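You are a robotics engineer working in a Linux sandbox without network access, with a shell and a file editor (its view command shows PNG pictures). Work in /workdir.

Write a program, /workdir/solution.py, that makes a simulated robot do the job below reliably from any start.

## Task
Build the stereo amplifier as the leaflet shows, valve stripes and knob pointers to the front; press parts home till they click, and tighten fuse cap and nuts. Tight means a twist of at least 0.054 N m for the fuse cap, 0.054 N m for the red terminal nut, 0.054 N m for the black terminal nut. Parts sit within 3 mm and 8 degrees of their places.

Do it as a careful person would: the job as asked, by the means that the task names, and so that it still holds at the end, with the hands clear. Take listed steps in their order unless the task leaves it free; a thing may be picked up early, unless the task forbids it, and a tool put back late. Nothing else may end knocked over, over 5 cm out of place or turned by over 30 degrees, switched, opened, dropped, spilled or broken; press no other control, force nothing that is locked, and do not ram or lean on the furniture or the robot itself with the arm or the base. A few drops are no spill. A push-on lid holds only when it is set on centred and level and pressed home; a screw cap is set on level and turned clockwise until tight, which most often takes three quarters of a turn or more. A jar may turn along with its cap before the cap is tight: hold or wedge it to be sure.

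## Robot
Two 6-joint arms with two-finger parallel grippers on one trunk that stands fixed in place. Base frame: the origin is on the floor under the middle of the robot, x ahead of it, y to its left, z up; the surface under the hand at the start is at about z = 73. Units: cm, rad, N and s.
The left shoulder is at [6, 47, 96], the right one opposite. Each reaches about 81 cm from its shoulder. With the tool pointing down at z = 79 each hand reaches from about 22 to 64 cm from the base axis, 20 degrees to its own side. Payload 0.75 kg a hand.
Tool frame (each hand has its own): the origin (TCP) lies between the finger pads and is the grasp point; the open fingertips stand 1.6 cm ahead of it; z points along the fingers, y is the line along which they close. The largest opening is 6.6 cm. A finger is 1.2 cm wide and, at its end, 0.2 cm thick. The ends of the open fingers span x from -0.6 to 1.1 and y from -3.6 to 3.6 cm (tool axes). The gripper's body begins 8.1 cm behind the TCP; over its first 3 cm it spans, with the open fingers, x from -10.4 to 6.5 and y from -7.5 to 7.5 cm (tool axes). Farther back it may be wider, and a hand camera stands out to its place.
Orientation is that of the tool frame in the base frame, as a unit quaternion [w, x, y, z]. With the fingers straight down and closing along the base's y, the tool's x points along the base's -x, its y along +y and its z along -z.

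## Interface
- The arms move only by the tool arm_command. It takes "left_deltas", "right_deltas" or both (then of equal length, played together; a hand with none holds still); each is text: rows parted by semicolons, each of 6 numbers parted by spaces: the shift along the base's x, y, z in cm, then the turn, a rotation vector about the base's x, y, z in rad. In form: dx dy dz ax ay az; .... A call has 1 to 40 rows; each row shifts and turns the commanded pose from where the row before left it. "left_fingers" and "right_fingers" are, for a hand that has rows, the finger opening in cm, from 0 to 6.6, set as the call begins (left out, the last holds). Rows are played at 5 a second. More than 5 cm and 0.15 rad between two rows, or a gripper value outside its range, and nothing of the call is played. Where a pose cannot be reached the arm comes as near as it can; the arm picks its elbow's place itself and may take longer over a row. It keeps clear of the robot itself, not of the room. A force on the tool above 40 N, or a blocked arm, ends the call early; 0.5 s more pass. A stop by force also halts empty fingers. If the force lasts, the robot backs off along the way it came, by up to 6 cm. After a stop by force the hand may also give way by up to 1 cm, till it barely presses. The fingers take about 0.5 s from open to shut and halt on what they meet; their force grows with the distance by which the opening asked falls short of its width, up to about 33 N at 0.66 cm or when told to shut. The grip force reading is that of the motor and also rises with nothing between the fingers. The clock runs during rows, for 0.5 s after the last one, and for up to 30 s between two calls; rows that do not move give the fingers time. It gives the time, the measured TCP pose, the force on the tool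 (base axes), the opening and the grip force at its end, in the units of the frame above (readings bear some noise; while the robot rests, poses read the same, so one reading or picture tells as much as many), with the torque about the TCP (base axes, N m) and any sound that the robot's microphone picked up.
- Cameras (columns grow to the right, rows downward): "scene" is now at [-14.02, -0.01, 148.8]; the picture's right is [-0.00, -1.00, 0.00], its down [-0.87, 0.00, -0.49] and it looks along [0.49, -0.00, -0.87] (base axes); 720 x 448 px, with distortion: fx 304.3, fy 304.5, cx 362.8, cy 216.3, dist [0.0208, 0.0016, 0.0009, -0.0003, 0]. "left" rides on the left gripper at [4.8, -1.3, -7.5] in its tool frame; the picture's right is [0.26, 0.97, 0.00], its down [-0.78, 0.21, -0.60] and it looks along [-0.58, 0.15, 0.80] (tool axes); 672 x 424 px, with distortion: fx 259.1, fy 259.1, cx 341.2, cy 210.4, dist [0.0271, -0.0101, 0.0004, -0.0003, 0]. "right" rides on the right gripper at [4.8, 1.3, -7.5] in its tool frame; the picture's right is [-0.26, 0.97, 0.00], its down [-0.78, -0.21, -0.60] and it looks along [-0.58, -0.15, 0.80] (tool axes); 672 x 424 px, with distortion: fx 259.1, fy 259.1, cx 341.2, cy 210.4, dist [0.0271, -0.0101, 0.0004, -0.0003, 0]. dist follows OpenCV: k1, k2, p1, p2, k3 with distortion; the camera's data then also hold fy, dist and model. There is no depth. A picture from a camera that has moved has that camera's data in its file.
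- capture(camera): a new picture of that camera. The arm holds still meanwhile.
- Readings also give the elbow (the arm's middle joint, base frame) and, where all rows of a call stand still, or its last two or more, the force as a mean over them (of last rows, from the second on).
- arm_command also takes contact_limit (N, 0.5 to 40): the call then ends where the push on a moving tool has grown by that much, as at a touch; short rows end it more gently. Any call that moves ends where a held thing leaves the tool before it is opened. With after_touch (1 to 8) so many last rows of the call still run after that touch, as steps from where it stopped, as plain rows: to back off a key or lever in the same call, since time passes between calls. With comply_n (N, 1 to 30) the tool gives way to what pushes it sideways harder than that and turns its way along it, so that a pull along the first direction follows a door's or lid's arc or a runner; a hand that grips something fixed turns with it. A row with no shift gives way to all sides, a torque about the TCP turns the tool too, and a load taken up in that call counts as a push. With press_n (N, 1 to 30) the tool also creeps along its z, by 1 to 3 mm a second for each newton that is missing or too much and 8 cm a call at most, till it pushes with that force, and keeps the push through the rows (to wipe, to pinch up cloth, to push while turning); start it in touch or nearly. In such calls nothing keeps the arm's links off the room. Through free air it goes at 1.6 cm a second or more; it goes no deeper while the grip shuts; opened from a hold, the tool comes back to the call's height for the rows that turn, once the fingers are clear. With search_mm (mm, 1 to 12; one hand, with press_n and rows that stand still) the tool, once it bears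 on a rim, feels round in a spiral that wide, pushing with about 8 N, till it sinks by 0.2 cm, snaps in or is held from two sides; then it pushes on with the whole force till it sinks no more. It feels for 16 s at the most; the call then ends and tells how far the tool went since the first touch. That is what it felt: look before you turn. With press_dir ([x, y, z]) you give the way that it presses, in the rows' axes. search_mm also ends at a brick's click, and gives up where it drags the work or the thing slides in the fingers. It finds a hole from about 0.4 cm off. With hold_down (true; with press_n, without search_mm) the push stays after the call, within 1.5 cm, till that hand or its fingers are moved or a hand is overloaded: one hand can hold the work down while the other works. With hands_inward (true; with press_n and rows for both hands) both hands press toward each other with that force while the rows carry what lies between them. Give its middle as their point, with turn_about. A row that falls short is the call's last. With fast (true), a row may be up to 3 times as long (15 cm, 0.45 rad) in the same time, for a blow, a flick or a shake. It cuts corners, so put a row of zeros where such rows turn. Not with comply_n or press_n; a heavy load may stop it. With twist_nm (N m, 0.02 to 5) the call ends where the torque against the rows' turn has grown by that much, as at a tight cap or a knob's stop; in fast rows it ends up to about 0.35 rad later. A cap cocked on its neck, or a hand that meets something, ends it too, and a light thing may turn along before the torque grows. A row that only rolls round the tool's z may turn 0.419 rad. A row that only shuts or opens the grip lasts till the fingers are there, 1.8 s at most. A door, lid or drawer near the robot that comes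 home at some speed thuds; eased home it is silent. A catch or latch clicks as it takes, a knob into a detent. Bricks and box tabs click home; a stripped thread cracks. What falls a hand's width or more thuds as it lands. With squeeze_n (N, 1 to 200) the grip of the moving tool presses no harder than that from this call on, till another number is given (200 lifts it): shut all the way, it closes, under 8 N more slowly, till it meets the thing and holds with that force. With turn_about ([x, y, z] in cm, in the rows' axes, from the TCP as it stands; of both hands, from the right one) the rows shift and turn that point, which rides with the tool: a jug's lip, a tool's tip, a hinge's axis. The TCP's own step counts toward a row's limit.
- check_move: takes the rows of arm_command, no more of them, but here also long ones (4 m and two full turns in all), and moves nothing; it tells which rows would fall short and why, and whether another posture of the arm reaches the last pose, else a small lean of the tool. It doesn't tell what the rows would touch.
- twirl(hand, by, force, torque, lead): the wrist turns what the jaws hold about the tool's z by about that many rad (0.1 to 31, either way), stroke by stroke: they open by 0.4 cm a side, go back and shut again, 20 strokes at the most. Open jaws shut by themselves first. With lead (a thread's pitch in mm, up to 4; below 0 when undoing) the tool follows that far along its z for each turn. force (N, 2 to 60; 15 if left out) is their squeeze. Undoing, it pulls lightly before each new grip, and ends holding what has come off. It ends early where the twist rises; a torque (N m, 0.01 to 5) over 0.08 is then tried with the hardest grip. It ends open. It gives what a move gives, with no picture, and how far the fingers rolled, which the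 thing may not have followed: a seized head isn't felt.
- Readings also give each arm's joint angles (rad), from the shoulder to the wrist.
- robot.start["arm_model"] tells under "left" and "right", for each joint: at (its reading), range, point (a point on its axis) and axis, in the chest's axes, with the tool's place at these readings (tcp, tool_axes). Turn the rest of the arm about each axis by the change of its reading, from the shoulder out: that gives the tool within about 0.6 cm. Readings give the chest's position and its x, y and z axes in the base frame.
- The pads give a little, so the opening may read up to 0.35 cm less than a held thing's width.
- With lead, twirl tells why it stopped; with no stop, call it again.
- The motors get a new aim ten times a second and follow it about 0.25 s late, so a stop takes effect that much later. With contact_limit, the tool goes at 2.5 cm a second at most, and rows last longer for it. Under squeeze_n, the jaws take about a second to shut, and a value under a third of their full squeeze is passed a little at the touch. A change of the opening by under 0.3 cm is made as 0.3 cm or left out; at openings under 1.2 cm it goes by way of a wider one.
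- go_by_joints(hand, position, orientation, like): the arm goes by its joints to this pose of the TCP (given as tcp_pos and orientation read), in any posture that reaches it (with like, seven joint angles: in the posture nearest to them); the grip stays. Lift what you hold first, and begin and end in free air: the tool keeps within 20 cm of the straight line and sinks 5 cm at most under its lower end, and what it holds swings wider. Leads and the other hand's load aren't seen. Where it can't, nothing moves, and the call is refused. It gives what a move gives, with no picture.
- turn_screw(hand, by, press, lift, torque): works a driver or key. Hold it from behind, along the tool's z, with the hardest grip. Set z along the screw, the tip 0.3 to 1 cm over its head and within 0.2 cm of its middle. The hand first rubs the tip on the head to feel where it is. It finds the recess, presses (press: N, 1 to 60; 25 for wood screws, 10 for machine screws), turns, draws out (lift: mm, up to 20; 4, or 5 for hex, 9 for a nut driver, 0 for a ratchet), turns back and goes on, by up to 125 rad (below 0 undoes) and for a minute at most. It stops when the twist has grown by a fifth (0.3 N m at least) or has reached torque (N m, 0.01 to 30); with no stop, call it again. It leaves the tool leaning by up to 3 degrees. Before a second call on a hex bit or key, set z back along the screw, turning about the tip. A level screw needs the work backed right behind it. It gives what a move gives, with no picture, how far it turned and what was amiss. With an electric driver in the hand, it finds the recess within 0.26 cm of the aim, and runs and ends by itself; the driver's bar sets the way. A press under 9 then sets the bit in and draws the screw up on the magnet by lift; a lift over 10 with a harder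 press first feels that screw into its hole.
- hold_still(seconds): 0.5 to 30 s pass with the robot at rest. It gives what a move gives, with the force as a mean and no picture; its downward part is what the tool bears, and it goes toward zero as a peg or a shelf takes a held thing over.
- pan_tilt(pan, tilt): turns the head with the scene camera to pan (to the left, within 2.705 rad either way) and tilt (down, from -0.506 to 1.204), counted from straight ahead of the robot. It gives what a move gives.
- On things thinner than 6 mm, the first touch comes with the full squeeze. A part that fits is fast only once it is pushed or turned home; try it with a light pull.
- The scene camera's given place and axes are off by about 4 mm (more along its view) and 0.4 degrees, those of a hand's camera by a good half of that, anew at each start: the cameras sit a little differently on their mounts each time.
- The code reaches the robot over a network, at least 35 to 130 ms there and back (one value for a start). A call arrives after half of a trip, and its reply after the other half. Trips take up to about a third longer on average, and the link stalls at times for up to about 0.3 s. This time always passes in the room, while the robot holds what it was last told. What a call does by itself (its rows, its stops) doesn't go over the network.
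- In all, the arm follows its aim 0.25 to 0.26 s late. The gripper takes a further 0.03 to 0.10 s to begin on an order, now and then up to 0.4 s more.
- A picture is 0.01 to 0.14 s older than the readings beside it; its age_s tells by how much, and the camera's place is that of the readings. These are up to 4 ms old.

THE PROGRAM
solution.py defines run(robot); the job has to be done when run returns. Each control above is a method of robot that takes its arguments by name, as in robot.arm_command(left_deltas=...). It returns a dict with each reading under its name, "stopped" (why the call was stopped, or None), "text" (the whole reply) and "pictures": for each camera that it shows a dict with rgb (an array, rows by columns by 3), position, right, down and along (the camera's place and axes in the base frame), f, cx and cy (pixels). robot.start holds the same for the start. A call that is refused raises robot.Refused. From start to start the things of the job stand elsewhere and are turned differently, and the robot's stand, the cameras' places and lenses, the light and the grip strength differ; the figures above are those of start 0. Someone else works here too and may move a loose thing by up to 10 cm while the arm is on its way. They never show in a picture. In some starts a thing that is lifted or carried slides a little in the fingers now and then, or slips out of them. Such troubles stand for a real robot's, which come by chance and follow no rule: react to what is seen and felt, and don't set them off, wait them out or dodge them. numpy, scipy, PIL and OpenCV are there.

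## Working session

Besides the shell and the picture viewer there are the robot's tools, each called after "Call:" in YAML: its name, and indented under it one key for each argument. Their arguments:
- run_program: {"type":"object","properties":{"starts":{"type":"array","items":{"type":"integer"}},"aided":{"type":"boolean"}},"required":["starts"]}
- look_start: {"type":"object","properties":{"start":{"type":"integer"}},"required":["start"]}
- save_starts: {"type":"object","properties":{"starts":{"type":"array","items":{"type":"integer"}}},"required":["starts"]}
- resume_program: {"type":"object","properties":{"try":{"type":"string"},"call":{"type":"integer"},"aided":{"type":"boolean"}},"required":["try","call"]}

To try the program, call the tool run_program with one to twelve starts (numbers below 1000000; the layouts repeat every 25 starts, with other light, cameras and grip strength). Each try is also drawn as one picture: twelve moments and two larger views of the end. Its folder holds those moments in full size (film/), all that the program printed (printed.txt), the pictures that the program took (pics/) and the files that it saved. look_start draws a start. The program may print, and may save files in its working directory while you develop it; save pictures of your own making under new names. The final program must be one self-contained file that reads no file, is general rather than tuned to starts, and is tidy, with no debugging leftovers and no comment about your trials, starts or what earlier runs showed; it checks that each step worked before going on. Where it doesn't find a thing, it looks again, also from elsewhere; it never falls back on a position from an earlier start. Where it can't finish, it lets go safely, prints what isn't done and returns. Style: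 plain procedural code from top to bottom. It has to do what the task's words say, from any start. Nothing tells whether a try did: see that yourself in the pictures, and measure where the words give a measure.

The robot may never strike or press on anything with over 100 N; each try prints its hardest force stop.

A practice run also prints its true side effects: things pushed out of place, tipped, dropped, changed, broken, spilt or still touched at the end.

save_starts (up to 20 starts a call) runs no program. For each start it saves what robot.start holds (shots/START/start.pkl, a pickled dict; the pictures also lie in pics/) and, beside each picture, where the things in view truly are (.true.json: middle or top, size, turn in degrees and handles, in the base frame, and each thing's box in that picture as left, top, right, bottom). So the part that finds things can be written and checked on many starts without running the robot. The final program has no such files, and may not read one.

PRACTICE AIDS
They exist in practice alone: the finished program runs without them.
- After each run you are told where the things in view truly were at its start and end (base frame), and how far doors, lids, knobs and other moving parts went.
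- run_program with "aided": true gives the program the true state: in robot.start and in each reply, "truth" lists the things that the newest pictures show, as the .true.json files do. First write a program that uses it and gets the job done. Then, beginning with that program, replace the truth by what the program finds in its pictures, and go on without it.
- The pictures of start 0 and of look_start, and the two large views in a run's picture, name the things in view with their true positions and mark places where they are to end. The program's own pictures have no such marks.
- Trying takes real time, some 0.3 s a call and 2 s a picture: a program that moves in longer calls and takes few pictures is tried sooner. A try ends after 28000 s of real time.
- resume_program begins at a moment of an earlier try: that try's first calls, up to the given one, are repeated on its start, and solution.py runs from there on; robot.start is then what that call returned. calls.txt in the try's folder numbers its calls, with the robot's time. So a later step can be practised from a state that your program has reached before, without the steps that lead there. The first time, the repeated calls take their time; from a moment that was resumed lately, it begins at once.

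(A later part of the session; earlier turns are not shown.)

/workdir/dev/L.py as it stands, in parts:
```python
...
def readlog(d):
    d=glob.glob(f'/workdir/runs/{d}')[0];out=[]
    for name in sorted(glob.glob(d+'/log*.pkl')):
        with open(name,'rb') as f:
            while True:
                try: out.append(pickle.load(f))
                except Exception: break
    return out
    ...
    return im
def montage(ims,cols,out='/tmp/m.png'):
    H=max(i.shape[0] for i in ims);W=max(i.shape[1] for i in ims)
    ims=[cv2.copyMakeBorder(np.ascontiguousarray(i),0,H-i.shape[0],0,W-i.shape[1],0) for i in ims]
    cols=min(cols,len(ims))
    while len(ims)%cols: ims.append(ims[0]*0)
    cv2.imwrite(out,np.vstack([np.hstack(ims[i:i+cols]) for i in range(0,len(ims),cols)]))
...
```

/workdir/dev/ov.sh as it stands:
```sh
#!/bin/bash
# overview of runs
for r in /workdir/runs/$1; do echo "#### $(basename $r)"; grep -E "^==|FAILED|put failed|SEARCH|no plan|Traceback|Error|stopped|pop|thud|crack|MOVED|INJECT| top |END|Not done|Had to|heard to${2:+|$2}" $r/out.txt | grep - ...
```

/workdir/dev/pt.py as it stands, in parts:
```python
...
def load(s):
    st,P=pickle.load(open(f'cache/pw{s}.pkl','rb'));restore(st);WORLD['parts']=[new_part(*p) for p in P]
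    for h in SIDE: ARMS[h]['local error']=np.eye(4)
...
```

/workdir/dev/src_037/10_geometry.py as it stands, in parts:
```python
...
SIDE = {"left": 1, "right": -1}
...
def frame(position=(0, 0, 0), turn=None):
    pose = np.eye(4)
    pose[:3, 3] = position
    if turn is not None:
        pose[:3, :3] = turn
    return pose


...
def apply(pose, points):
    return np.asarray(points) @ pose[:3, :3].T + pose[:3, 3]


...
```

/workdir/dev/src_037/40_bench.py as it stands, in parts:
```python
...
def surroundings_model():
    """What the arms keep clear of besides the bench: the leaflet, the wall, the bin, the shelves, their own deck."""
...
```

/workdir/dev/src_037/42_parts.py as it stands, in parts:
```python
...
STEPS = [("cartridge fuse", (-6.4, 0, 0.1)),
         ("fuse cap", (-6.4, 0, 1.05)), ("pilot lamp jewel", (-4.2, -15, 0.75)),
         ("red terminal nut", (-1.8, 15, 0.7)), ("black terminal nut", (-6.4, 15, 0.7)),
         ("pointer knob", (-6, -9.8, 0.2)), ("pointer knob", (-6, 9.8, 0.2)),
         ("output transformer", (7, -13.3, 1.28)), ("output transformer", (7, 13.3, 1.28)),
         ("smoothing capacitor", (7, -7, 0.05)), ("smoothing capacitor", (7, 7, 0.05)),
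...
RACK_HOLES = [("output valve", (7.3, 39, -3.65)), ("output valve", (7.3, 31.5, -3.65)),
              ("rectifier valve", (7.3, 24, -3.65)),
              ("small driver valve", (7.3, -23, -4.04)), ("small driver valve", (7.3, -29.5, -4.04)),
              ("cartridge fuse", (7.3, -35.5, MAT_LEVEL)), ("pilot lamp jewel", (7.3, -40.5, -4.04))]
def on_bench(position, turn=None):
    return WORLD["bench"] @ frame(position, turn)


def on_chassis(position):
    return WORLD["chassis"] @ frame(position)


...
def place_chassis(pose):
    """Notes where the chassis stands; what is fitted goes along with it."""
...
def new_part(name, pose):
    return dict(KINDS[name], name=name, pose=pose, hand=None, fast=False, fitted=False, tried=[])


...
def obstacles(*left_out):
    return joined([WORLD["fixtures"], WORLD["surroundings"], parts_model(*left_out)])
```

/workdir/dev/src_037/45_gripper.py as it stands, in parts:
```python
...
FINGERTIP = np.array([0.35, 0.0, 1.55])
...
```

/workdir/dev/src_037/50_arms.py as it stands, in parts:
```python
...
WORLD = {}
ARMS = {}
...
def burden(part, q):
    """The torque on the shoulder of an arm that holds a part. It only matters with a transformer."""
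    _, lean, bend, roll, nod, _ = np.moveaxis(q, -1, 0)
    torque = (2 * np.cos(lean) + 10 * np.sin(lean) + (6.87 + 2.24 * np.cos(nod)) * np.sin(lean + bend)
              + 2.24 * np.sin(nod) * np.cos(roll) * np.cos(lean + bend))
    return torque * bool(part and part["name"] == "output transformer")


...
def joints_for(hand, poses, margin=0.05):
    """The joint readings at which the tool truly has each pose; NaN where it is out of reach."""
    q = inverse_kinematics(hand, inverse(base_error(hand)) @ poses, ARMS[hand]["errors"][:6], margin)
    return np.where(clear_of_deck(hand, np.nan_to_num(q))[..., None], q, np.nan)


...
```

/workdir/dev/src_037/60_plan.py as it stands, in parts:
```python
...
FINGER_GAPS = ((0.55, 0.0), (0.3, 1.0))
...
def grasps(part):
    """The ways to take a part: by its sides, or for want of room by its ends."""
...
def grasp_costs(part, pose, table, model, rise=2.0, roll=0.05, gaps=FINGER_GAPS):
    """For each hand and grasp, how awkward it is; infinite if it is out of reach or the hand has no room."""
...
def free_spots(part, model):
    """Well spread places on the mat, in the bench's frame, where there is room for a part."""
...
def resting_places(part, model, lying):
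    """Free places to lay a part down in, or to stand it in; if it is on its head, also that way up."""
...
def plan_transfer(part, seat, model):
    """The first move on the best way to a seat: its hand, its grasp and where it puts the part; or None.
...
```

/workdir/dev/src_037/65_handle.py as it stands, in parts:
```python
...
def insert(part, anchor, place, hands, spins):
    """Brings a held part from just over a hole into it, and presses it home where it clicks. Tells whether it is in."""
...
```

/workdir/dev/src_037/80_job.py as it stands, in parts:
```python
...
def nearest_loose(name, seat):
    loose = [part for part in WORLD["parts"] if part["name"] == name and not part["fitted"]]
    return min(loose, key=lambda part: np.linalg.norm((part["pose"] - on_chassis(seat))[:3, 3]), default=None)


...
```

View /workdir/runs/037_start109/film.png

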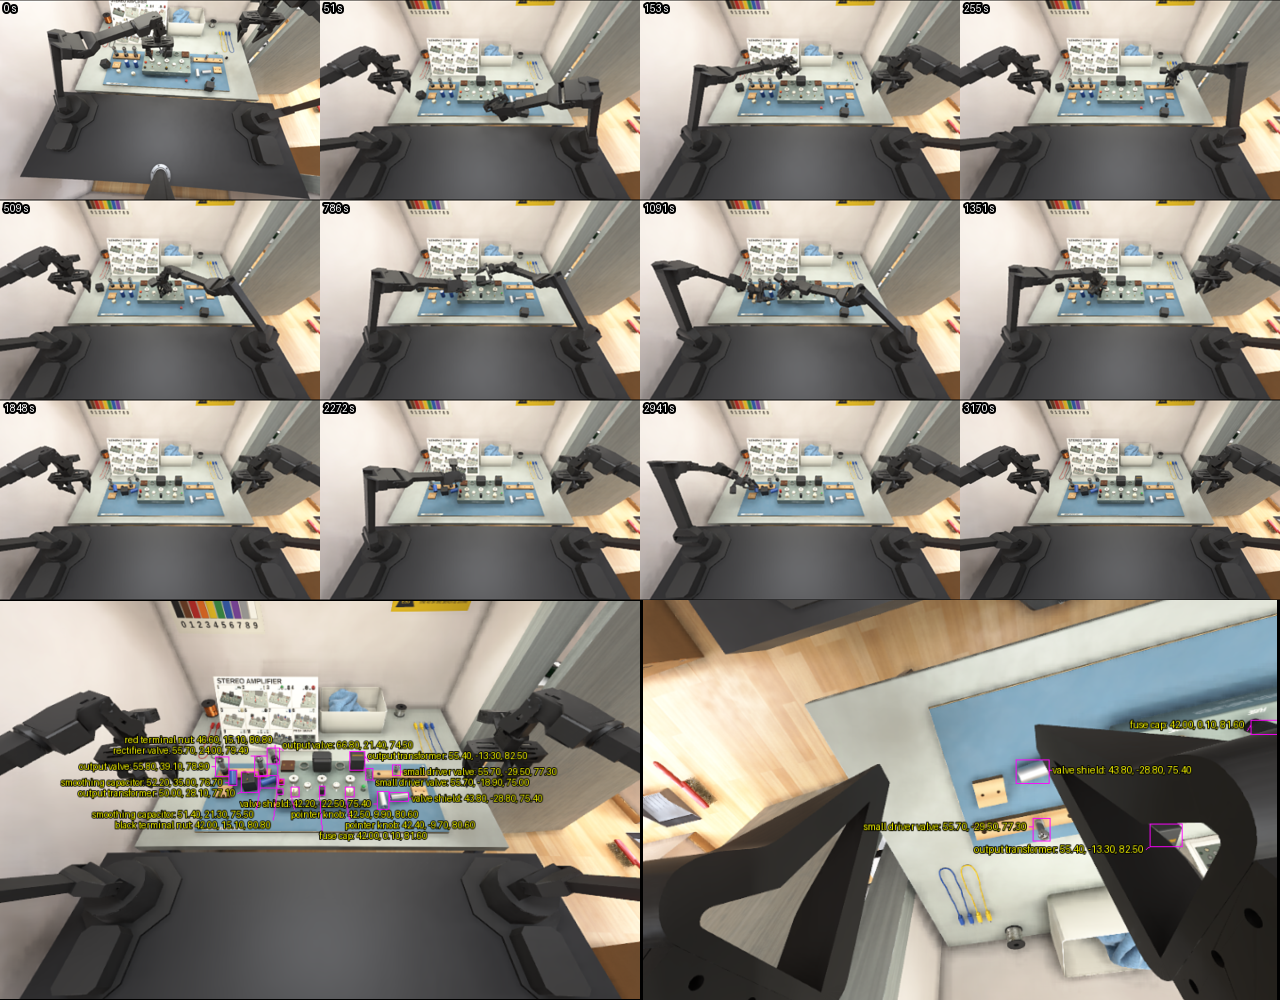

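```bash
cd /workdir && awk '$2>1600 && $2<1790' runs/037_start109/calls.txt | awk '{printf "%s:%s:%s ",$1,$2,substr($4,1,3)}' | fold -w 200; echo; ls runs/037_start109/pics | sed -n '1,6p'; grep -c capture runs/037_start109/calls.txt; ls runs/037_start109/pics/*.png | wc -l
```

```text
784:1600.2:arm 785:1601.4:arm 786:1602.6:arm 787:1604.2:arm 788:1604.3:cap 789:1610.2:arm 790:1614.7:arm 791:1614.8:cap 792:1615.0:cap 793:1616.9:arm 794:1617.0:cap 795:1617.2:cap 796:1618.6:arm 797:1
619.6:arm 798:1620.6:arm 799:1621.6:arm 800:1622.5:arm 801:1623.6:arm 802:1624.6:arm 803:1625.6:arm 804:1626.6:arm 805:1627.6:arm 806:1628.5:arm 807:1629.6:arm 808:1630.6:arm 809:1631.6:arm 810:1632.6
:arm 811:1633.7:arm 812:1634.7:arm 813:1635.7:arm 814:1636.7:arm 815:1637.7:arm 816:1638.7:arm 817:1639.7:arm 818:1639.8:cap 819:1640.0:cap 820:1641.8:arm 821:1643.0:arm 822:1644.2:arm 823:1645.4:arm 
824:1646.4:arm 825:1648.8:arm 826:1648.8:cap 827:1649.1:cap 828:1650.8:arm 829:1652.0:arm 830:1653.2:arm 831:1654.5:arm 832:1655.5:arm 833:1657.8:arm 834:1657.9:cap 835:1658.2:cap 836:1660.6:arm 837:1
661.6:arm 838:1662.6:arm 839:1663.8:arm 840:1665.2:arm 841:1666.8:arm 842:1668.4:arm 843:1673.5:arm 844:1676.7:arm 845:1676.8:cap 846:1680.6:arm 847:1680.7:cap 848:1687.4:arm 849:1692.0:arm 850:1692.1
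:cap 851:1699.8:arm 852:1699.9:cap 853:1709.9:arm 854:1713.3:arm 855:1713.4:cap 856:1714.6:arm 857:1715.8:arm 858:1717.0:arm 859:1718.0:arm 860:1719.0:arm 861:1720.2:arm 862:1721.3:arm 863:1722.3:arm 
864:1723.3:arm 865:1724.9:arm 866:1726.1:arm 867:1727.3:arm 868:1729.1:arm 869:1729.2:cap 870:1733.5:arm 871:1733.6:cap 872:1735.2:arm 873:1736.5:arm 874:1737.5:arm 875:1738.5:arm 876:1739.5:arm 877:1
740.5:arm 878:1741.5:arm 879:1742.5:arm 880:1743.5:arm 881:1744.5:arm 882:1745.5:arm 883:1746.5:arm 884:1747.7:arm 885:1749.1:arm 886:1750.1:arm 887:1751.1:arm 888:1752.1:arm 889:1753.3:arm 890:1754.7
:arm 891:1756.3:arm 892:1759.3:arm 893:1759.4:cap 894:1766.0:arm 895:1766.1:cap 896:1770.5:arm 897:1770.6:cap 898:1771.7:arm 899:1772.9:arm 900:1774.1:arm 901:1775.3:arm 902:1776.5:arm 903:1777.5:arm 
904:1778.5:arm 905:1779.5:arm 906:1781.1:arm 907:1782.3:arm 908:1783.3:arm 909:1784.3:arm 910:1785.3:arm 911:1787.0:arm 912:1787.0:cap 
000_left.json
000_left.png
000_right.json
000_right.png
000_scene.json
000_scene.png
389
392
```

```bash
cd /workdir && cat > dev/pc.py <<'EOF'
"""pc.py run lo hi [cols] : the program's own pictures between two calls"""
import sys,glob,cv2,numpy as np
run,lo,hi=sys.argv[1],int(sys.argv[2]),int(sys.argv[3]);cols=int(sys.argv[4]) if len(sys.argv)>4 else 3
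calls=[l.split() for l in open(f'/workdir/runs/{run}/calls.txt')];caps=[c for c in calls if c[3]=='capture']
pics=sorted([p for p in glob.glob(f'/workdir/runs/{run}/pics/*.png') if '/000_' not in p],key=lambda p:int(p.split('/')[-1].split('_')[0]))
ims=[]
for c,p in zip(caps,pics):
    if lo<=int(c[0])<=hi:
        w=1400//cols;im=cv2.resize(cv2.imread(p),(w,w*424//672),interpolation=cv2.INTER_AREA);cv2.putText(im,f'{c[0]} {c[1]} {p.split("/")[-1][:-4]}',(4,14),0,.5,(0,255,255));ims.append(im)
while len(ims)%cols: ims.append(ims[0]*0)
cv2.imwrite('/tmp/m.png',np.vstack([np.hstack(ims[i:i+cols]) for i in range(0,len(ims),cols)]))
EOF
awk '$1>905 && $1<940' runs/037_start109/calls.txt | awk '{printf "%s:%s:%s ",$1,$2,substr($4,1,3)}'; python dev/pc.py 037_start109 893 925
```

```text
906:1781.1:arm 907:1782.3:arm 908:1783.3:arm 909:1784.3:arm 910:1785.3:arm 911:1787.0:arm 912:1787.0:cap 913:1790.7:arm 914:1792.3:arm 915:1794.0:arm 916:1795.0:arm 917:1796.0:arm 918:1797.0:arm 919:1798.2:arm 920:1799.4:arm 921:1800.8:arm 922:1802.6:arm 923:1805.7:arm 924:1805.8:cap 925:1813.4:arm 926:1813.5:cap 927:1820.0:arm 928:1820.1:cap 929:1822.5:arm 930:1822.6:cap 931:1826.9:arm 932:1827.0:cap 933:1832.3:arm 934:1832.4:cap 935:1838.4:arm 936:1838.5:cap 937:1841.3:arm 938:1841.4:cap 939:1848.4:arm 
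```

View /tmp/m.png

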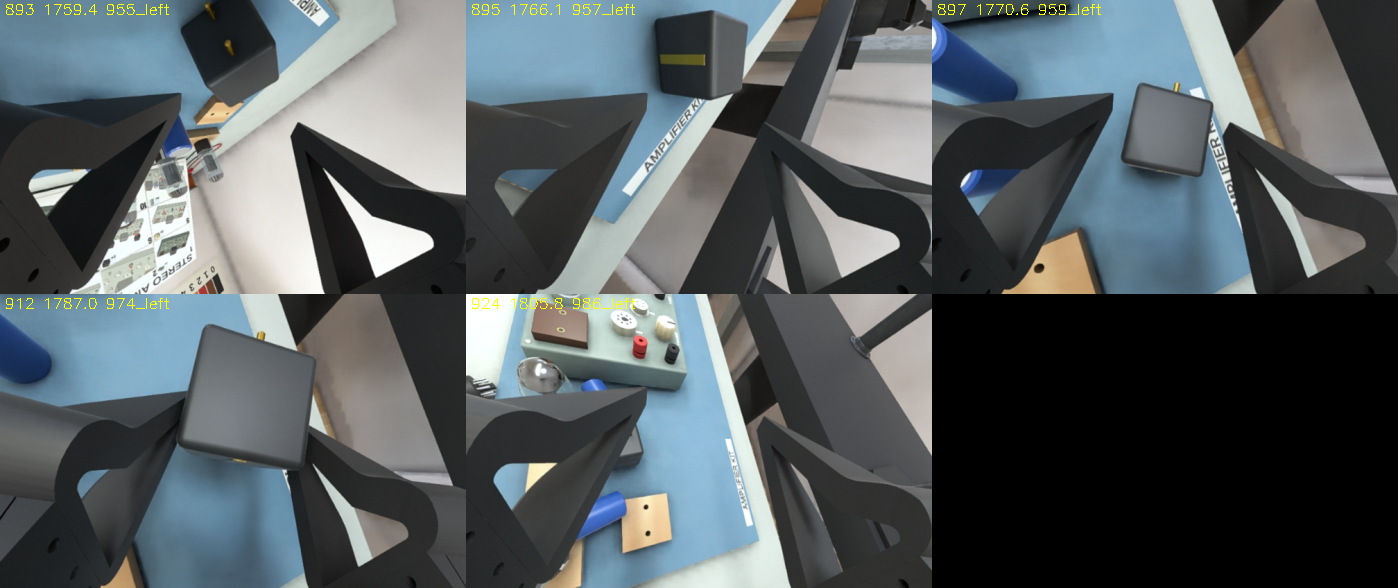

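```bash
cd /workdir && cat dev/pt.py; cat > /tmp/f.py <<'EOF'
import sys; sys.path.insert(0,'/workdir/dev')
from pt import *
def stand(x,y=0):
    load(2);WORLD['bench']=frame((x,y,79.2));place_chassis(WORLD['bench']);WORLD['surroundings']=surroundings_model()
    for h in SIDE: ARMS[h]['errors']=np.zeros(18)
if __name__=='__main__':
  for x in (53.4,58.4):
    stand(x);print('stand',x)
    for i,(name,seat) in enumerate(STEPS):
        WORLD['parts']=[dict(new_part(n,on_bench(s)),fitted=True) for n,s in STEPS[:i]]+[new_part(n,on_bench(s)) for n,s in RACK_HOLES if n.endswith('valve')]
        p=new_part(name,on_bench(seat));t=grasps(p);c=grasp_costs(p,p['pose'],t,obstacles(),p['rise']+1.5)
        out=[]
        for j in np.argsort(c.ravel())[:3]:
            k,row,spin=np.unravel_index(j,c.shape)
            if np.isfinite(c[k,row,spin]):
                q=joints_for(list(SIDE)[k],p['pose']@t['tool'][row,spin]);g=t['tool'][row,spin]
                out.append('%s p%.0f h%.1f c%.1f q%s b%.1f'%('LR'[k],np.degrees(np.arctan2(g[2,0],-g[2,2])),apply(g,FINGERTIP)[2],c[k,row,spin],q[[1,2,4]].round(2),burden(p,q)))
        print(i,name[:12],np.isfinite(c).sum(),out[:2])
EOF
python /tmp/f.py
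```

```text
"""the planner on the cached layouts"""
import os;os.environ['OMP_NUM_THREADS']='1';os.environ['OPENBLAS_NUM_THREADS']='1'
from t import *
def short(n): return {'output valve':'outv','rectifier valve':'rect','small driver valve':'smallv','red terminal nut':'red','black terminal nut':'black'}.get(n,n.split()[-1][:5])
def load(s):
    st,P=pickle.load(open(f'cache/pw{s}.pkl','rb'));restore(st);WORLD['parts']=[new_part(*p) for p in P]
    for h in SIDE: ARMS[h]['local error']=np.eye(4)
if __name__=='__main__':
  for s in map(int,sys.argv[1:]):
    load(s);o=[];t=time.time();n=0
    for name,seat in STEPS:
        c=[(plan_transfer(p,on_bench(seat),obstacles(p)),p) for p in sorted(WORLD['parts'],key=lambda p:np.linalg.norm(middle_of(p)-on_bench(seat)[:3,3])) if p['name']==name and not p['fitted']][:1 if 'transf' in name else 2]
        if not c: continue
        pl,p=min(c,key=lambda a:a[0]['cost'] if a[0] else 1e9);cost=pl['cost'] if pl else 99;w=short(name)+(':%.0f'%cost if pl else ':NONE%s%s'%(apply(inverse(WORLD['bench']),middle_of(p))[:2].round(),'(alone ok)' if plan_transfer(p,on_bench(seat),obstacles(*[q for q in WORLD['parts'] if not q['fitted']])) else ''))
        for i in range(5):
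            if not pl: break
            n+=1;w+=' %s%s'%(pl['hand'][0].upper(),'%.0f'%pitch_of(pl['grasp']) if pl['width']==2*p['radius'] else 'end');p['pose']=pl['place']
            if pl['last']: break
            pl=plan_transfer(p,on_bench(seat),obstacles(p))
            if not pl: w+=' LOST';cost=99
        p.update(pose=on_bench(seat),fitted=True)
        if cost>11: o.append(w)
    print(s,stand(s)[0].round(),'%.0fs'%(time.time()-t),n,' | '.join(o),flush=True)Traceback (most recent call last):
  File "/tmp/f.py", line 8, in <module>
    stand(x);print('stand',x)
    ~~~~~^^^
  File "/tmp/f.py", line 4, in stand
    load(2);WORLD['bench']=frame((x,y,79.2));place_chassis(WORLD['bench']);WORLD['surroundings']=surroundings_model()
    ~~~~^^^
  File "/workdir/dev/pt.py", line 6, in load
    st,P=pickle.load(open(f'cache/pw{s}.pkl','rb'));restore(st);WORLD['parts']=[new_part(*p) for p in P]
                     ~~~~^^^^^^^^^^^^^^^^^^^^^^^^^
FileNotFoundError: [Errno 2] No such file or directory: 'cache/pw2.pkl'
```

```bash
cd /workdir/dev && cp /tmp/f.py f.py && python f.py
```

```text
stand 53.4
0 cartridge fu 179 ['R p-25 h2.6 c0.8 q[0.8  1.14 0.76] b0.0', 'L p-25 h2.6 c0.8 q[0.8  1.14 0.76] b0.0']
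1 fuse cap 532 ['R p-25 h1.2 c0.8 q[0.81 1.14 0.76] b0.0', 'L p-25 h1.2 c0.8 q[0.81 1.14 0.76] b0.0']
2 pilot lamp j 201 ['R p-15 h0.3 c0.6 q[0.65 1.46 0.78] b0.0', 'R p-15 h0.3 c0.6 q[0.65 1.46 0.78] b0.0']
3 red terminal 323 ['L p-15 h0.7 c0.4 q[0.7  1.34 0.84] b0.0', 'L p-15 h0.7 c0.5 q[0.7  1.34 0.84] b0.0']
4 black termin 449 ['L p-15 h0.7 c0.4 q[0.59 1.55 0.74] b0.0', 'L p-15 h0.7 c0.4 q[0.59 1.55 0.75] b0.0']
5 pointer knob 356 ['R p-15 h0.8 c0.4 q[0.7  1.35 0.83] b0.0', 'R p-15 h0.8 c0.5 q[0.71 1.34 0.84] b0.0']
6 pointer knob 330 ['L p-15 h0.8 c0.4 q[0.7  1.35 0.83] b0.0', 'L p-15 h0.8 c0.5 q[0.71 1.34 0.84] b0.0']
7 output trans 97 ['R p-35 h2.1 c1.1 q[0.85 1.09 0.77] b16.2', 'R p35 h2.1 c1.1 q[0.84 1.13 0.75] b16.1']
8 output trans 71 ['L p-35 h2.1 c1.1 q[0.85 1.09 0.77] b16.2', 'L p35 h2.1 c1.1 q[0.84 1.13 0.75] b16.1']
9 smoothing ca 6 ['R p-35 h4.5 c5.7 q[0.95 0.87 0.82] b0.0', 'R p-35 h4.5 c6.0 q[0.93 0.89 0.79] b0.0']
10 smoothing ca 6 ['L p-35 h4.5 c5.7 q[0.95 0.87 0.82] b0.0', 'L p-35 h4.5 c6.0 q[0.93 0.89 0.79] b0.0']
11 small driver 352 ['L p-25 h2.1 c0.7 q[0.76 1.21 0.74] b0.0', 'L p-25 h2.1 c0.7 q[0.77 1.2  0.76] b0.0']
12 small driver 342 ['R p-25 h2.1 c0.7 q[0.76 1.21 0.74] b0.0', 'R p-25 h2.1 c0.7 q[0.77 1.2  0.76] b0.0']
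13 valve shield 383 ['L p-25 h3.9 c0.7 q[0.75 1.2  0.76] b0.0', 'L p-25 h3.9 c0.7 q[0.76 1.19 0.78] b0.0']
14 valve shield 385 ['R p-25 h3.9 c0.7 q[0.75 1.2  0.76] b0.0', 'R p-25 h3.9 c0.7 q[0.76 1.19 0.78] b0.0']
15 output valve 248 ['R p-25 h4.1 c0.6 q[0.68 1.27 0.76] b0.0', 'R p-25 h4.1 c0.6 q[0.68 1.27 0.76] b0.0']
16 rectifier va 90 ['R p-35 h4.8 c1.1 q[0.84 1.02 0.68] b0.0', 'L p-35 h4.8 c1.1 q[0.84 1.02 0.68] b0.0']
17 output valve 238 ['L p-25 h4.1 c0.6 q[0.68 1.27 0.76] b0.0', 'L p-25 h4.1 c0.6 q[0.68 1.27 0.76] b0.0']
stand 58.4
0 cartridge fu 118 ['R p-35 h2.6 c1.2 q[0.84 1.14 0.55] b0.0', 'L p-35 h2.6 c1.2 q[0.84 1.14 0.55] b0.0']
1 fuse cap 347 ['L p-35 h1.3 c1.2 q[0.85 1.14 0.55] b0.0', 'R p-35 h1.3 c1.2 q[0.85 1.14 0.55] b0.0']
2 pilot lamp j 157 ['R p-15 h0.3 c0.7 q[0.78 1.21 0.9 ] b0.0', 'R p-15 h0.3 c0.8 q[0.78 1.2  0.91] b0.0']
3 red terminal 221 ['L p-25 h0.7 c0.7 q[0.74 1.31 0.66] b0.0', 'L p-25 h0.7 c0.7 q[0.75 1.3  0.68] b0.0']
4 black termin 354 ['L p-15 h0.7 c0.5 q[0.71 1.32 0.85] b0.0', 'L p-15 h0.7 c0.5 q[0.71 1.32 0.85] b0.0']
5 pointer knob 229 ['R p-15 h0.8 c0.7 q[0.84 1.09 0.95] b0.0', 'R p-25 h0.8 c0.7 q[0.74 1.33 0.64] b0.0']
6 pointer knob 207 ['L p-15 h0.8 c0.7 q[0.84 1.09 0.95] b0.0', 'L p-25 h0.8 c0.7 q[0.74 1.33 0.64] b0.0']
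7 output trans 43 ['R p45 h2.2 c1.7 q[0.95 1.   0.67] b16.9', 'R p-45 h2.2 c1.7 q[0.96 0.96 0.69] b17.0']
8 output trans 41 ['L p45 h2.2 c1.7 q[0.95 1.   0.67] b16.9', 'L p-45 h2.2 c1.7 q[0.96 0.96 0.69] b17.0']
9 smoothing ca 0 []
10 smoothing ca 0 []
11 small driver 226 ['L p-35 h2.2 c1.1 q[0.84 1.13 0.65] b0.0', 'L p-35 h2.2 c1.1 q[0.81 1.17 0.57] b0.0']
12 small driver 222 ['R p-35 h2.2 c1.1 q[0.84 1.13 0.65] b0.0', 'R p-35 h2.2 c1.1 q[0.81 1.17 0.57] b0.0']
13 valve shield 244 ['L p-35 h4.0 c1.0 q[0.8  1.17 0.57] b0.0', 'L p-35 h4.0 c1.0 q[0.8  1.16 0.59] b0.0']
14 valve shield 250 ['R p-35 h4.0 c1.0 q[0.8  1.17 0.57] b0.0', 'R p-35 h4.0 c1.0 q[0.8  1.16 0.59] b0.0']
15 output valve 153 ['R p-35 h4.2 c0.9 q[0.76 1.18 0.67] b0.0', 'R p-35 h4.2 c0.9 q[0.78 1.15 0.72] b0.0']
16 rectifier va 47 ['R p-45 h4.9 c1.8 q[0.9  0.97 0.49] b0.0', 'L p-45 h4.9 c1.8 q[0.9  0.97 0.49] b0.0']
17 output valve 153 ['L p-35 h4.2 c0.9 q[0.76 1.18 0.67] b0.0', 'L p-35 h4.2 c0.9 q[0.78 1.15 0.72] b0.0']
```

```bash
cd /workdir && echo "import sys; sys.path.insert(0,'/workdir/dev'); import e; e.ONLY[:]=[7,8] if e.start_no()==109 else [7,8,11,12,13,14,15,16,17]; run=e.run" > solution.py
```

```text
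(no output)
```

Call:
run_program:
  starts: [21,22,109]
  aided: true

```text
start 21: the program ran to its end; ended at 2157 s after 1268 calls; force stops 0; side effects: none; picture: runs/038_start21/film.png
truly, at the start (base frame, cm): cartridge fuse middle [65.7, -35.5, 75.6], turned -90.0 degrees; output valve middle [65.7, 39.0, 78.9], turned -115.0 degrees; rectifier valve middle [65.7, 24.0, 79.4], turned -70.0 degrees; output valve middle [65.7, 31.5, 78.9], turned -55.0 degrees; small driver valve middle [65.7, -23.0, 77.3], turned -75.0 degrees; valve shield middle [46.0, -15.3, 75.4], turned -31.0 degrees; smoothing capacitor middle [44.3, 7.2, 75.5], turned -53.0 degrees; output transformer middle [40.7, 16.3, 76.6], turned -167.0 degrees; pointer knob middle [45.9, 34.5, 75.0], turned -165.0 degrees; small driver valve middle [65.7, -29.5, 77.3], turned -120.0 degrees; valve shield middle [61.3, -26.4, 75.4], turned -38.0 degrees; smoothing capacitor middle [43.9, 1.0, 75.5], turned -61.0 degrees; output transformer middle [42.4, -26.5, 76.6], turned 168.0 degrees; pointer knob middle [47.7, 25.5, 75.0], turned -145.0 degrees; red terminal nut middle [45.4, -19.6, 74.8], turned 68.0 degrees; black terminal nut middle [49.4, -47.5, 73.8], turned -4.0 degrees
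truly, at the end (base frame, cm): cartridge fuse middle [65.6, -35.5, 75.6], turned -90.0 degrees; output valve middle [65.7, 39.0, 78.9], turned -115.0 degrees; rectifier valve middle [58.4, 0.1, 84.5], turned -90.0 degrees; output valve middle [58.4, 10.6, 84.0], turned -90.0 degrees; valve shield middle [55.8, 5.4, 82.4], turned -118.0 degrees; smoothing capacitor middle [44.4, 7.0, 75.5], turned -53.0 degrees; output transformer middle [40.7, 16.5, 76.6], turned -168.0 degrees; pointer knob middle [45.9, 34.5, 75.0], turned -165.0 degrees; valve shield middle [55.8, -5.2, 82.4], turned -165.0 degrees; smoothing capacitor middle [43.9, 0.9, 75.5], turned -61.0 degrees; output transformer middle [41.8, -26.3, 76.6], turned -173.0 degrees; pointer knob middle [47.7, 25.5, 75.0], turned -145.0 degrees; red terminal nut middle [45.3, -19.5, 74.8], turned 68.0 degrees; black terminal nut middle [49.4, -47.5, 73.8], turned -4.0 degrees; fuse cap middle [52.0, -21.8, 75.0], turned 133.0 degrees; pilot lamp jewel middle [43.7, -39.0, 74.9], turned 101.0 degrees

start 22: the program ran to its end; ended at 2194 s after 1249 calls; force stops 3, the hardest at 40 N; side effects: none; picture: runs/038_start22/film.png
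truly, at the start (base frame, cm): cartridge fuse middle [65.7, -35.5, 75.6], turned -90.0 degrees; output valve middle [65.7, 39.0, 78.9], turned -115.0 degrees; rectifier valve middle [65.7, 24.0, 79.4], turned -70.0 degrees; output valve middle [65.7, 31.5, 78.9], turned -55.0 degrees; small driver valve middle [65.7, -23.0, 77.3], turned -75.0 degrees; valve shield middle [56.8, -20.9, 75.4], turned -100.0 degrees; smoothing capacitor middle [57.9, 32.1, 75.5], turned 70.0 degrees; output transformer middle [43.1, 14.5, 76.6], turned -9.0 degrees; pointer knob middle [47.7, 33.5, 75.0], turned -50.0 degrees; small driver valve middle [65.7, -29.5, 77.3], turned -120.0 degrees; valve shield middle [52.2, -36.2, 75.4], turned -11.0 degrees; smoothing capacitor middle [45.9, 4.6, 75.5], turned -73.0 degrees; output transformer middle [41.9, -26.5, 76.6], turned 162.0 degrees; pointer knob middle [47.7, 25.5, 75.0], turned -145.0 degrees; red terminal nut middle [52.3, -29.5, 74.8], turned -13.0 degrees; black terminal nut middle [49.1, -40.6, 74.8], turned -127.0 degrees
truly, at the end (base frame, cm): cartridge fuse middle [65.7, -35.4, 75.6], turned -90.0 degrees; output valve middle [65.7, 39.1, 78.9], turned -115.0 degrees; rectifier valve middle [58.4, 0.1, 84.5], turned -90.0 degrees; output valve middle [58.4, 10.6, 84.0], turned -90.0 degrees; valve shield middle [55.8, 5.4, 82.4], turned -139.0 degrees; smoothing capacitor middle [57.9, 32.2, 75.5], turned 70.0 degrees; output transformer middle [41.8, 15.9, 76.6], turned -7.0 degrees; pointer knob middle [47.7, 33.6, 75.0], turned -50.0 degrees; valve shield middle [55.8, -5.2, 82.4], turned -123.0 degrees; smoothing capacitor middle [45.9, 4.7, 75.5], turned -73.0 degrees; output transformer middle [42.7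, -25.6, 76.6], turned 13.0 degrees; pointer knob middle [47.7, 25.5, 75.0], turned -145.0 degrees; red terminal nut middle [52.3, -29.4, 74.8], turned -13.0 degrees; black terminal nut middle [49.1, -40.5, 74.8], turned -127.0 degrees; fuse cap middle [51.9, -20.0, 75.0], turned -23.0 degrees; pilot lamp jewel middle [54.3, -47.2, 73.9], turned 13.0 degrees

start 109: the program ran to its end; ended at 495 s after 264 calls; force stops 0; side effects: none; picture: runs/038_start109/film.png
truly, at the start (base frame, cm): cartridge fuse middle [55.7, -35.5, 75.6], turned -90.0 degrees; output valve middle [55.7, 39.0, 78.9], turned -115.0 degrees; rectifier valve middle [55.7, 24.0, 79.4], turned -70.0 degrees; output valve middle [55.7, 31.5, 78.9], turned -55.0 degrees; small driver valve middle [55.7, -19.0, 75.0], turned -84.0 degrees; valve shield middle [42.2, -22.5, 75.4], turned 93.0 degrees; smoothing capacitor middle [46.7, 29.0, 76.9], turned -90.0 degrees; output transformer middle [46.0, 44.7, 76.5], turned 90.0 degrees; pointer knob middle [41.1, 34.7, 75.0], turned 134.0 degrees; small driver valve middle [55.7, -29.5, 77.3], turned -120.0 degrees; valve shield middle [43.8, -28.8, 75.4], turned 8.0 degrees; smoothing capacitor middle [46.7, 22.5, 76.9], turned -90.0 degrees; output transformer middle [30.9, -29.8, 76.6], turned 174.0 degrees; pointer knob middle [39.4, 23.7, 75.0], turned -41.0 degrees; red terminal nut middle [35.6, -14.5, 74.8], turned 123.0 degrees; black terminal nut middle [59.7, -46.7, 73.8], turned -91.0 degrees
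truly, at the end (base frame, cm): cartridge fuse middle [55.7, -35.5, 75.6], turned -90.0 degrees; output valve middle [55.7, 39.0, 78.9], turned -115.0 degrees; rectifier valve middle [55.7, 24.0, 79.4], turned -70.0 degrees; output valve middle [55.7, 31.5, 78.9], turned -55.0 degrees; small driver valve middle [55.7, -19.0, 75.0], turned -84.0 degrees; valve shield middle [42.3, -22.5, 75.4], turned 93.0 degrees; smoothing capacitor middle [46.7, 29.0, 76.9], turned -90.0 degrees; output transformer middle [55.4, 13.3, 82.5], turned 90.0 degrees; pointer knob middle [41.1, 34.7, 75.0], turned 134.0 degrees; small driver valve middle [55.7, -29.5, 77.3], turned -120.0 degrees; valve shield middle [43.8, -28.8, 75.4], turned 8.0 degrees; smoothing capacitor middle [46.7, 22.5, 76.9], turned -90.0 degrees; output transformer middle [55.4, -13.3, 82.5], turned -91.0 degrees; pointer knob middle [39.4, 23.7, 75.0], turned -41.0 degrees; red terminal nut middle [35.6, -14.5, 74.8], turned 123.0 degrees; black terminal nut middle [59.7, -46.7, 73.8], turned -91.0 degrees
```

```bash
cd /workdir; dev/ov.sh '038_*' | cut -c1-900
```

```text
#### 038_start109
[32] MOVED output transformer [52.8, 49.9, 75.6] 90 -> [53.0, 50.0, 75.6] 90 89 SEARCH 28  [22.  56.1] missing [] 
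cartridgefuse@89 fusecap@89 pilotlamp@89 redterminal@89 blackterminal@89 pointerknob@89 pointerknob@89 outputtransformer@89 outputtransformer@148 smoothingcapacitor@263 smoothingcapacitor@263 smalldriver@263 smalldriver@263 valveshield@263 valveshield@263 outputvalve@263 rectifiervalve@263 
outputvalve@263 END 264 t 494.7 cpu 34 

#### 038_start21
87 SEARCH 26  [22.  56.1] missing [] 
cartridgefuse@87 fusecap@87 pilotlamp@87 redterminal@87 blackterminal@87 pointerknob@87 pointerknob@87 
outputtransformer@87 92 no plan 93 top right 0.00 [110] MOVED valve shield [46.0, -15.3, 75.4] 90 -> [46.4, -15.3, 75.4] 90 [110] MOVED smoothing capacitor [44.3, 7.2, 75.5] 90 -> [44.5, 7.0, 75.5] 90 [112] MOVED output transformer [42.4, -26.5, 76.6] 90 -> [42.0, -26.5, 76.9] 90 [113] MOVED output transformer [42.0, -26.5, 76.9] 90 -> [42.4, -26.5, 76.6] 90 120 no plan 121 top right 0.00 [132] MOVED output transformer [42.4, -26.5, 76.6] 90 -> [41.9, -26.4, 77.0] 90 [133] MOVED output transformer [41.9, -26.4, 77.0] 90 -> [42.2, -26.5, 76.6] 90 140 no plan 141 top right 0.00 [153] MOVED output transformer [42.2, -26.5, 76.6] 90 -> [41.9, -26.4, 76.8] 90 [154] MOVED output transformer [41.9, -26.4, 76.8] 90 -> [42.1, -26.5, 76.6] 90 161 no plan 162 top right 0.00 [176] MOVED output transformer [42.1, -26.5, 76.6] 90 -> [41.7, -26.5, 77.0] 91 [177] MOVED output transformer [41.7, -26.5, 7
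outputtransformer@408 413 no plan 414 top left 0.00 436 no plan 437 top left 0.00 [453] MOVED output transformer [40.7, 16.3, 76.6] 90 -> [40.6, 16.5, 76.7] 90 [454] MOVED output transformer [40.6, 16.5, 76.7] 90 -> [40.7, 16.3, 76.6] 90 462 no plan 463 top left 0.00 484 no plan 485 top left 0.00 [497] MOVED output transformer [40.7, 16.3, 76.6] 90 -> [40.7, 16.5, 76.7] 90 505 no plan 506 top left 0.00 532 no plan 533 top left 0.00 555 no plan 556 top left 0.00 576 no plan 577 top left 0.00 598 no plan 599 top left 0.00 620 no plan 621 top left 0.00 642 no plan 643 top left 0.00 665 no plan 666 top left 0.00 693 no plan 694 top left 0.00 [705] MOVED pilot lamp jewel [43.8, -39.2, 74.9] 90 -> [43.7, -39.0, 74.9] 90 715 no plan 716 top left 0.00 STEP FAILED 
smoothingcapacitor@732 smoothingcapacitor@732 
smalldriver@732 799 top left -25.00 [812] MOVED small driver valve [55.7, 5.2, 82.4] 5 -> [55.8, 5.3, 82.3] 0 
smalldriver@827 899 top right -25.00 
valveshield@926 
valveshield@997 [1035] MOVED small driver valve [55.6, -5.4, 82.4] 6 -> [55.7, -5.3, 82.3] 1 
outputvalve@1076 1081 no plan 1085 no plan 1089 no plan 1093 no plan 1097 no plan 1101 no plan 1105 no plan 1109 no plan 1113 no plan 1117 no plan 1121 no plan 1125 no plan 1129 no plan 1133 no plan STEP FAILED 
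rectifiervalve@1133 
outputvalve@1201 END 1268 t 2156.9 cpu 156 

#### 038_start22
93 SEARCH 28  [22.  56.1] missing [] 
cartridgefuse@93 fusecap@93 pilotlamp@93 redterminal@93 blackterminal@93 pointerknob@93 pointerknob@93 
outputtransformer@93 98 no plan 99 top right 0.00 [116] MOVED output transformer [41.9, -26.5, 76.6] 90 -> [42.1, -26.4, 76.6] 89 125 no plan 126 top right 0.00 [140] MOVED output transformer [42.1, -26.4, 76.6] 89 -> [42.2, -26.2, 76.6] 90 148 no plan 149 top right 0.00 172 no plan 173 top right 0.00 [184] MOVED output transformer [42.2, -26.2, 76.6] 90 -> [42.4, -26.0, 76.6] 89 194 no plan 195 top right 0.00 [204] MOVED output transformer [42.4, -26.0, 76.6] 89 -> [42.6, -25.8, 76.6] 90 214 no plan 215 top right 0.00 [226] ['stopped in row 3 (right hand): the force on the tool passed its limit at 40 N  237 no plan 238 top right 0.00 [252] MOVED output transformer [42.6, -25.8, 76.6] 90 -> [42.9, -25.3, 76.9] 79 [253] MOVED output transformer [42.9, -25.3, 76.9] 79 -> [42.7, -25.7, 76.6] 90 262 no plan 263 top right 0.00 [276] MOVED output transformer [42.7, -25.7, 76.6] 90 -> [42.9, -2
outputtransformer@430 438 no plan 439 top left 0.00 [453] MOVED output transformer [43.1, 14.5, 76.6] 90 -> [42.5, 14.5, 76.9] 79 [454] MOVED output transformer [42.5, 14.5, 76.9] 79 -> [43.1, 14.6, 76.6] 90 461 no plan 462 top left 0.00 [477] MOVED output transformer [43.1, 14.6, 76.6] 90 -> [42.9, 14.6, 76.7] 88 [478] MOVED output transformer [42.9, 14.6, 76.7] 88 -> [42.4, 14.5, 77.0] 77 [479] MOVED output transformer [42.4, 14.5, 77.0] 77 -> [43.0, 14.6, 76.6] 90 486 no plan 487 top left 0.00 [501] MOVED output transformer [43.0, 14.6, 76.6] 90 -> [42.5, 14.6, 76.9] 80 [502] MOVED output transformer [42.5, 14.6, 76.9] 80 -> [42.9, 14.7, 76.6] 90 509 no plan 510 top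 left 0.00 528 no plan 529 top left 0.00 [546] MOVED output transformer [42.9, 14.7, 76.6] 90 -> [42.7, 14.8, 76.6] 89 555 no plan 556 top left 0.00 [577] MOVED output transformer [42.7, 14.8, 76.6] 89 -> [42.5, 14.9, 76.7]
smoothingcapacitor@756 smoothingcapacitor@756 smalldriver@756 smalldriver@822 
valveshield@881 [907] MOVED fuse cap [52.2, -20.1, 75.0] 89 -> [51.9, -20.0, 75.0] 89 
valveshield@968 
outputvalve@1042 1047 no plan 1051 no plan 1055 no plan 1059 no plan 1063 no plan 1067 no plan 1071 no plan 1075 no plan 1079 no plan 1083 no plan 1087 no plan 1091 no plan 1095 no plan 1099 no plan STEP FAILED 
rectifiervalve@1099 
outputvalve@1170 END 1249 t 2194.1 cpu 143 
```

```bash
cd /workdir/dev && cat > w.py <<'EOF'
import os;os.environ['OMP_NUM_THREADS']='1';os.environ['OPENBLAS_NUM_THREADS']='1'
import L
from L import *
L.log=lambda *a:None
def state(run,step):
    for e in readlog(run):
        if e[1]=='state' and e[2]['step']==step:
            WORLD.clear();WORLD.update(e[2]['WORLD']);ARMS.clear();ARMS.update(e[2]['ARMS']);return STEPS[step]
def show(p,pose,c,t,n=4):
    for j in np.argsort(c.ravel())[:n]:
        k,row,spin=np.unravel_index(j,c.shape)
        if np.isfinite(c[k,row,spin]):
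            g=t['tool'][row,spin];q=joints_for(list(SIDE)[k],pose@g)
            print('  %s row%d p%.0f spin%d h%.1f c%.1f q%s b%.1f'%('LR'[k],row,np.degrees(np.arctan2(g[2,0],-g[2,2])),spin*15,apply(g,FINGERTIP)[2],c[k,row,spin],q.round(2),burden(p,q)))
EOF
cat > /tmp/g.py <<'EOF'
import sys; sys.path.insert(0,'/workdir/dev')
from w import *
for step in (7,15):
    name,seat=state('038_start21',step);p=nearest_loose(name,seat);m=obstacles(p);t=grasps(p)
    print(name,WORLD['bench'][:3,3],[ARMS[h]['errors'][12:15] for h in SIDE])
    c=grasp_costs(p,p['pose'],t,m,roll=.55);print('here',np.isfinite(c).sum((1,2)));show(p,p['pose'],c,t)
    c=grasp_costs(p,on_chassis(seat),t,m,p['rise']+1.5);print('seat',np.isfinite(c).sum((1,2)));show(p,on_chassis(seat),c,t,12)
    for ly in (0,1):
        r=resting_places(p,m,ly);print('rests',len(r),[tuple(np.isfinite(grasp_costs(p,x,t,m,gaps=FINGER_GAPS[:1])).sum((1,2))) for x in r[::12 if ly else 1]])
    print(np.round(free_spots(p,m)).tolist());print(plan_transfer(p,on_chassis(seat),m))
EOF
python /tmp/g.py | sed 's/np.int64//g'
```

```text
output transformer [58.491  0.65  79.2  ] [array([-0.494,  0.256, -0.189]), array([ 0.158,  0.66 , -0.074])]
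here [  0 136]
  R row21 p-90 spin0 h2.7 c0.3 q[ 0.5   0.54  1.82  0.02  0.79 -0.87] b11.7
  R row9 p90 spin180 h2.7 c0.4 q[0.49 0.53 1.84 0.02 0.77 2.26] b11.6
  R row20 p-68 spin0 h2.4 c0.4 q[ 0.62  0.71  1.54 -0.24  1.19 -0.61] b12.7
  R row19 p-60 spin0 h2.3 c0.6 q[ 0.66  0.79  1.43 -0.31  1.35 -0.57] b13.1
seat [ 0 48]
  R row5 p45 spin180 h2.2 c1.7 q[ 0.64  0.95  1.   -0.75  0.67 -2.05] b16.9
  R row17 p-45 spin0 h2.2 c1.7 q[ 0.64  0.95  0.97 -0.72  0.69  1.06] b17.0
  R row18 p-53 spin0 h2.3 c1.8 q[ 0.66  0.93  1.1  -1.07  0.59  1.4 ] b16.8
  R row6 p53 spin180 h2.3 c1.8 q[ 0.66  0.93  1.12 -1.1   0.59 -1.7 ] b16.7
  R row19 p-60 spin0 h2.3 c1.9 q[ 0.68  0.93  1.18 -1.4   0.59  1.73] b16.6
  R row20 p-68 spin0 h2.4 c2.1 q[ 0.69  0.95  1.23 -1.73  0.65  2.05] b16.5
  R row4 p35 spin180 h2.1 c2.3 q[ 0.62  1.02  0.78 -0.44  0.88 -2.35] b17.3
  R row31 p45 spin180 h3.3 c2.5 q[ 0.64  0.93  1.   -0.73  0.69 -2.07] b16.9
  R row43 p-45 spin0 h3.3 c2.5 q[ 0.64  0.94  0.96 -0.71  0.7   1.04] b17.0
  R row44 p-53 spin0 h3.4 c2.5 q[ 0.66  0.91  1.1  -1.04  0.6   1.37] b16.8
  R row32 p53 spin180 h3.4 c2.5 q[ 0.66  0.91  1.12 -1.07  0.6  -1.73] b16.7
  R row45 p-60 spin0 h3.4 c2.7 q[ 0.68  0.91  1.18 -1.37  0.59  1.69] b16.6
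rests 0 []
rests 136 [((0), (128)), ((83), (0)), ((0), (81)), ((8), (79)), ((0), (78)), ((62), (0)), ((92), (0)), ((23), (0)), ((61), (0)), ((121), (0)), ((52), (0)), ((0), (128))]
[[-13.0, -30.0], [-3.0, 27.0], [-5.0, -29.0], [-15.0, -7.0], [-10.0, -35.0], [-6.0, 22.0], [-8.0, 31.0], [0.0, 22.0], [-10.0, 39.0], [-15.0, 29.0], [-12.0, 20.0], [-2.0, -21.0], [-15.0, -24.0]]
{'hand': 'right', 'grasp': array([[-0.375,  0.   ,  0.927, -0.657],
       [ 0.   ,  1.   ,  0.   ,  0.   ],
       [-0.927,  0.   , -0.375,  3.343],
       [ 0.   ,  0.   ,  0.   ,  1.   ]]), 'width': np.float64(5.12), 'place': array([[  1.   ,  -0.001,   0.   ,  65.508],
       [  0.001,   1.   ,   0.   , -12.641],
       [  0.   ,   0.   ,   1.   ,  80.48 ],
       [  0.   ,   0.   ,   0.   ,   1.   ]])}
output valve [58.491  0.65  79.2  ] [array([-0.512,  0.225, -0.173]), array([ 0.195,  0.64 , -0.116])]
here [138   0]
  L row15 p-25 spin345 h4.1 c0.8 q[ 0.23  0.83  1.16  0.07  0.74 -0.07] b0.0
  L row15 p-25 spin0 h4.1 c0.8 q[ 0.27  0.84  1.14 -0.11  0.77  0.34] b0.0
  L row15 p-25 spin330 h4.1 c0.8 q[ 0.19  0.84  1.13  0.25  0.78 -0.48] b0.0
  L row15 p-25 spin15 h4.1 c0.9 q[ 0.31  0.88  1.07 -0.25  0.87  0.7 ] b0.0
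seat [  0 155]
  R row16 p-35 spin15 h4.2 c0.9 q[ 0.68  0.76  1.18 -0.38  0.67  0.63] b0.0
  R row16 p-35 spin60 h4.2 c0.9 q[ 0.51  0.78  1.15  0.47  0.72 -0.83] b0.0
  R row16 p-35 spin30 h4.2 c1.0 q[ 0.62  0.73  1.24 -0.1   0.57  0.15] b0.0
  R row16 p-35 spin45 h4.2 c1.0 q[ 0.56  0.74  1.23  0.23  0.59 -0.4 ] b0.0
  R row15 p-25 spin30 h4.1 c1.0 q[ 0.62  0.83  0.98 -0.04  0.89  0.09] b0.0
  R row15 p-25 spin45 h4.1 c1.0 q[ 0.58  0.84  0.97  0.12  0.9  -0.29] b0.0
  R row4 p35 spin240 h4.2 c1.0 q[0.51 0.77 1.19 0.48 0.7  2.28] b0.0
  R row16 p-35 spin0 h4.2 c1.0 q[ 0.73  0.82  1.06 -0.53  0.85  0.97] b0.0
  R row15 p-25 spin15 h4.1 c1.1 q[ 0.66  0.86  0.94 -0.19  0.95  0.45] b0.0
  R row4 p35 spin255 h4.2 c1.1 q[0.46 0.85 1.04 0.58 0.91 1.98] b0.0
  R row4 p35 spin195 h4.2 c1.1 q[ 0.68  0.75  1.22 -0.4   0.64 -2.49] b0.0
  R row4 p35 spin180 h4.2 c1.2 q[ 0.74  0.81  1.1  -0.54  0.83 -2.14] b0.0
rests 1 [((135), (0))]
rests 83 [((16), (0)), ((0), (12)), ((0), (13)), ((12), (0)), ((0), (11)), ((0), (0)), ((36), (0))]
[[-2.0, 25.0], [-2.0, -28.0], [-8.0, -29.0], [-5.0, 30.0], [-11.0, -34.0], [-0.0, -22.0], [-13.0, -5.0], [-13.0, -11.0], [1.0, 30.0], [-7.0, 22.0], [-8.0, 38.0], [-13.0, 30.0], [-13.0, 22.0], [-11.0, -23.0], [2.0, 21.0], [-12.0, 13.0]]
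None
```

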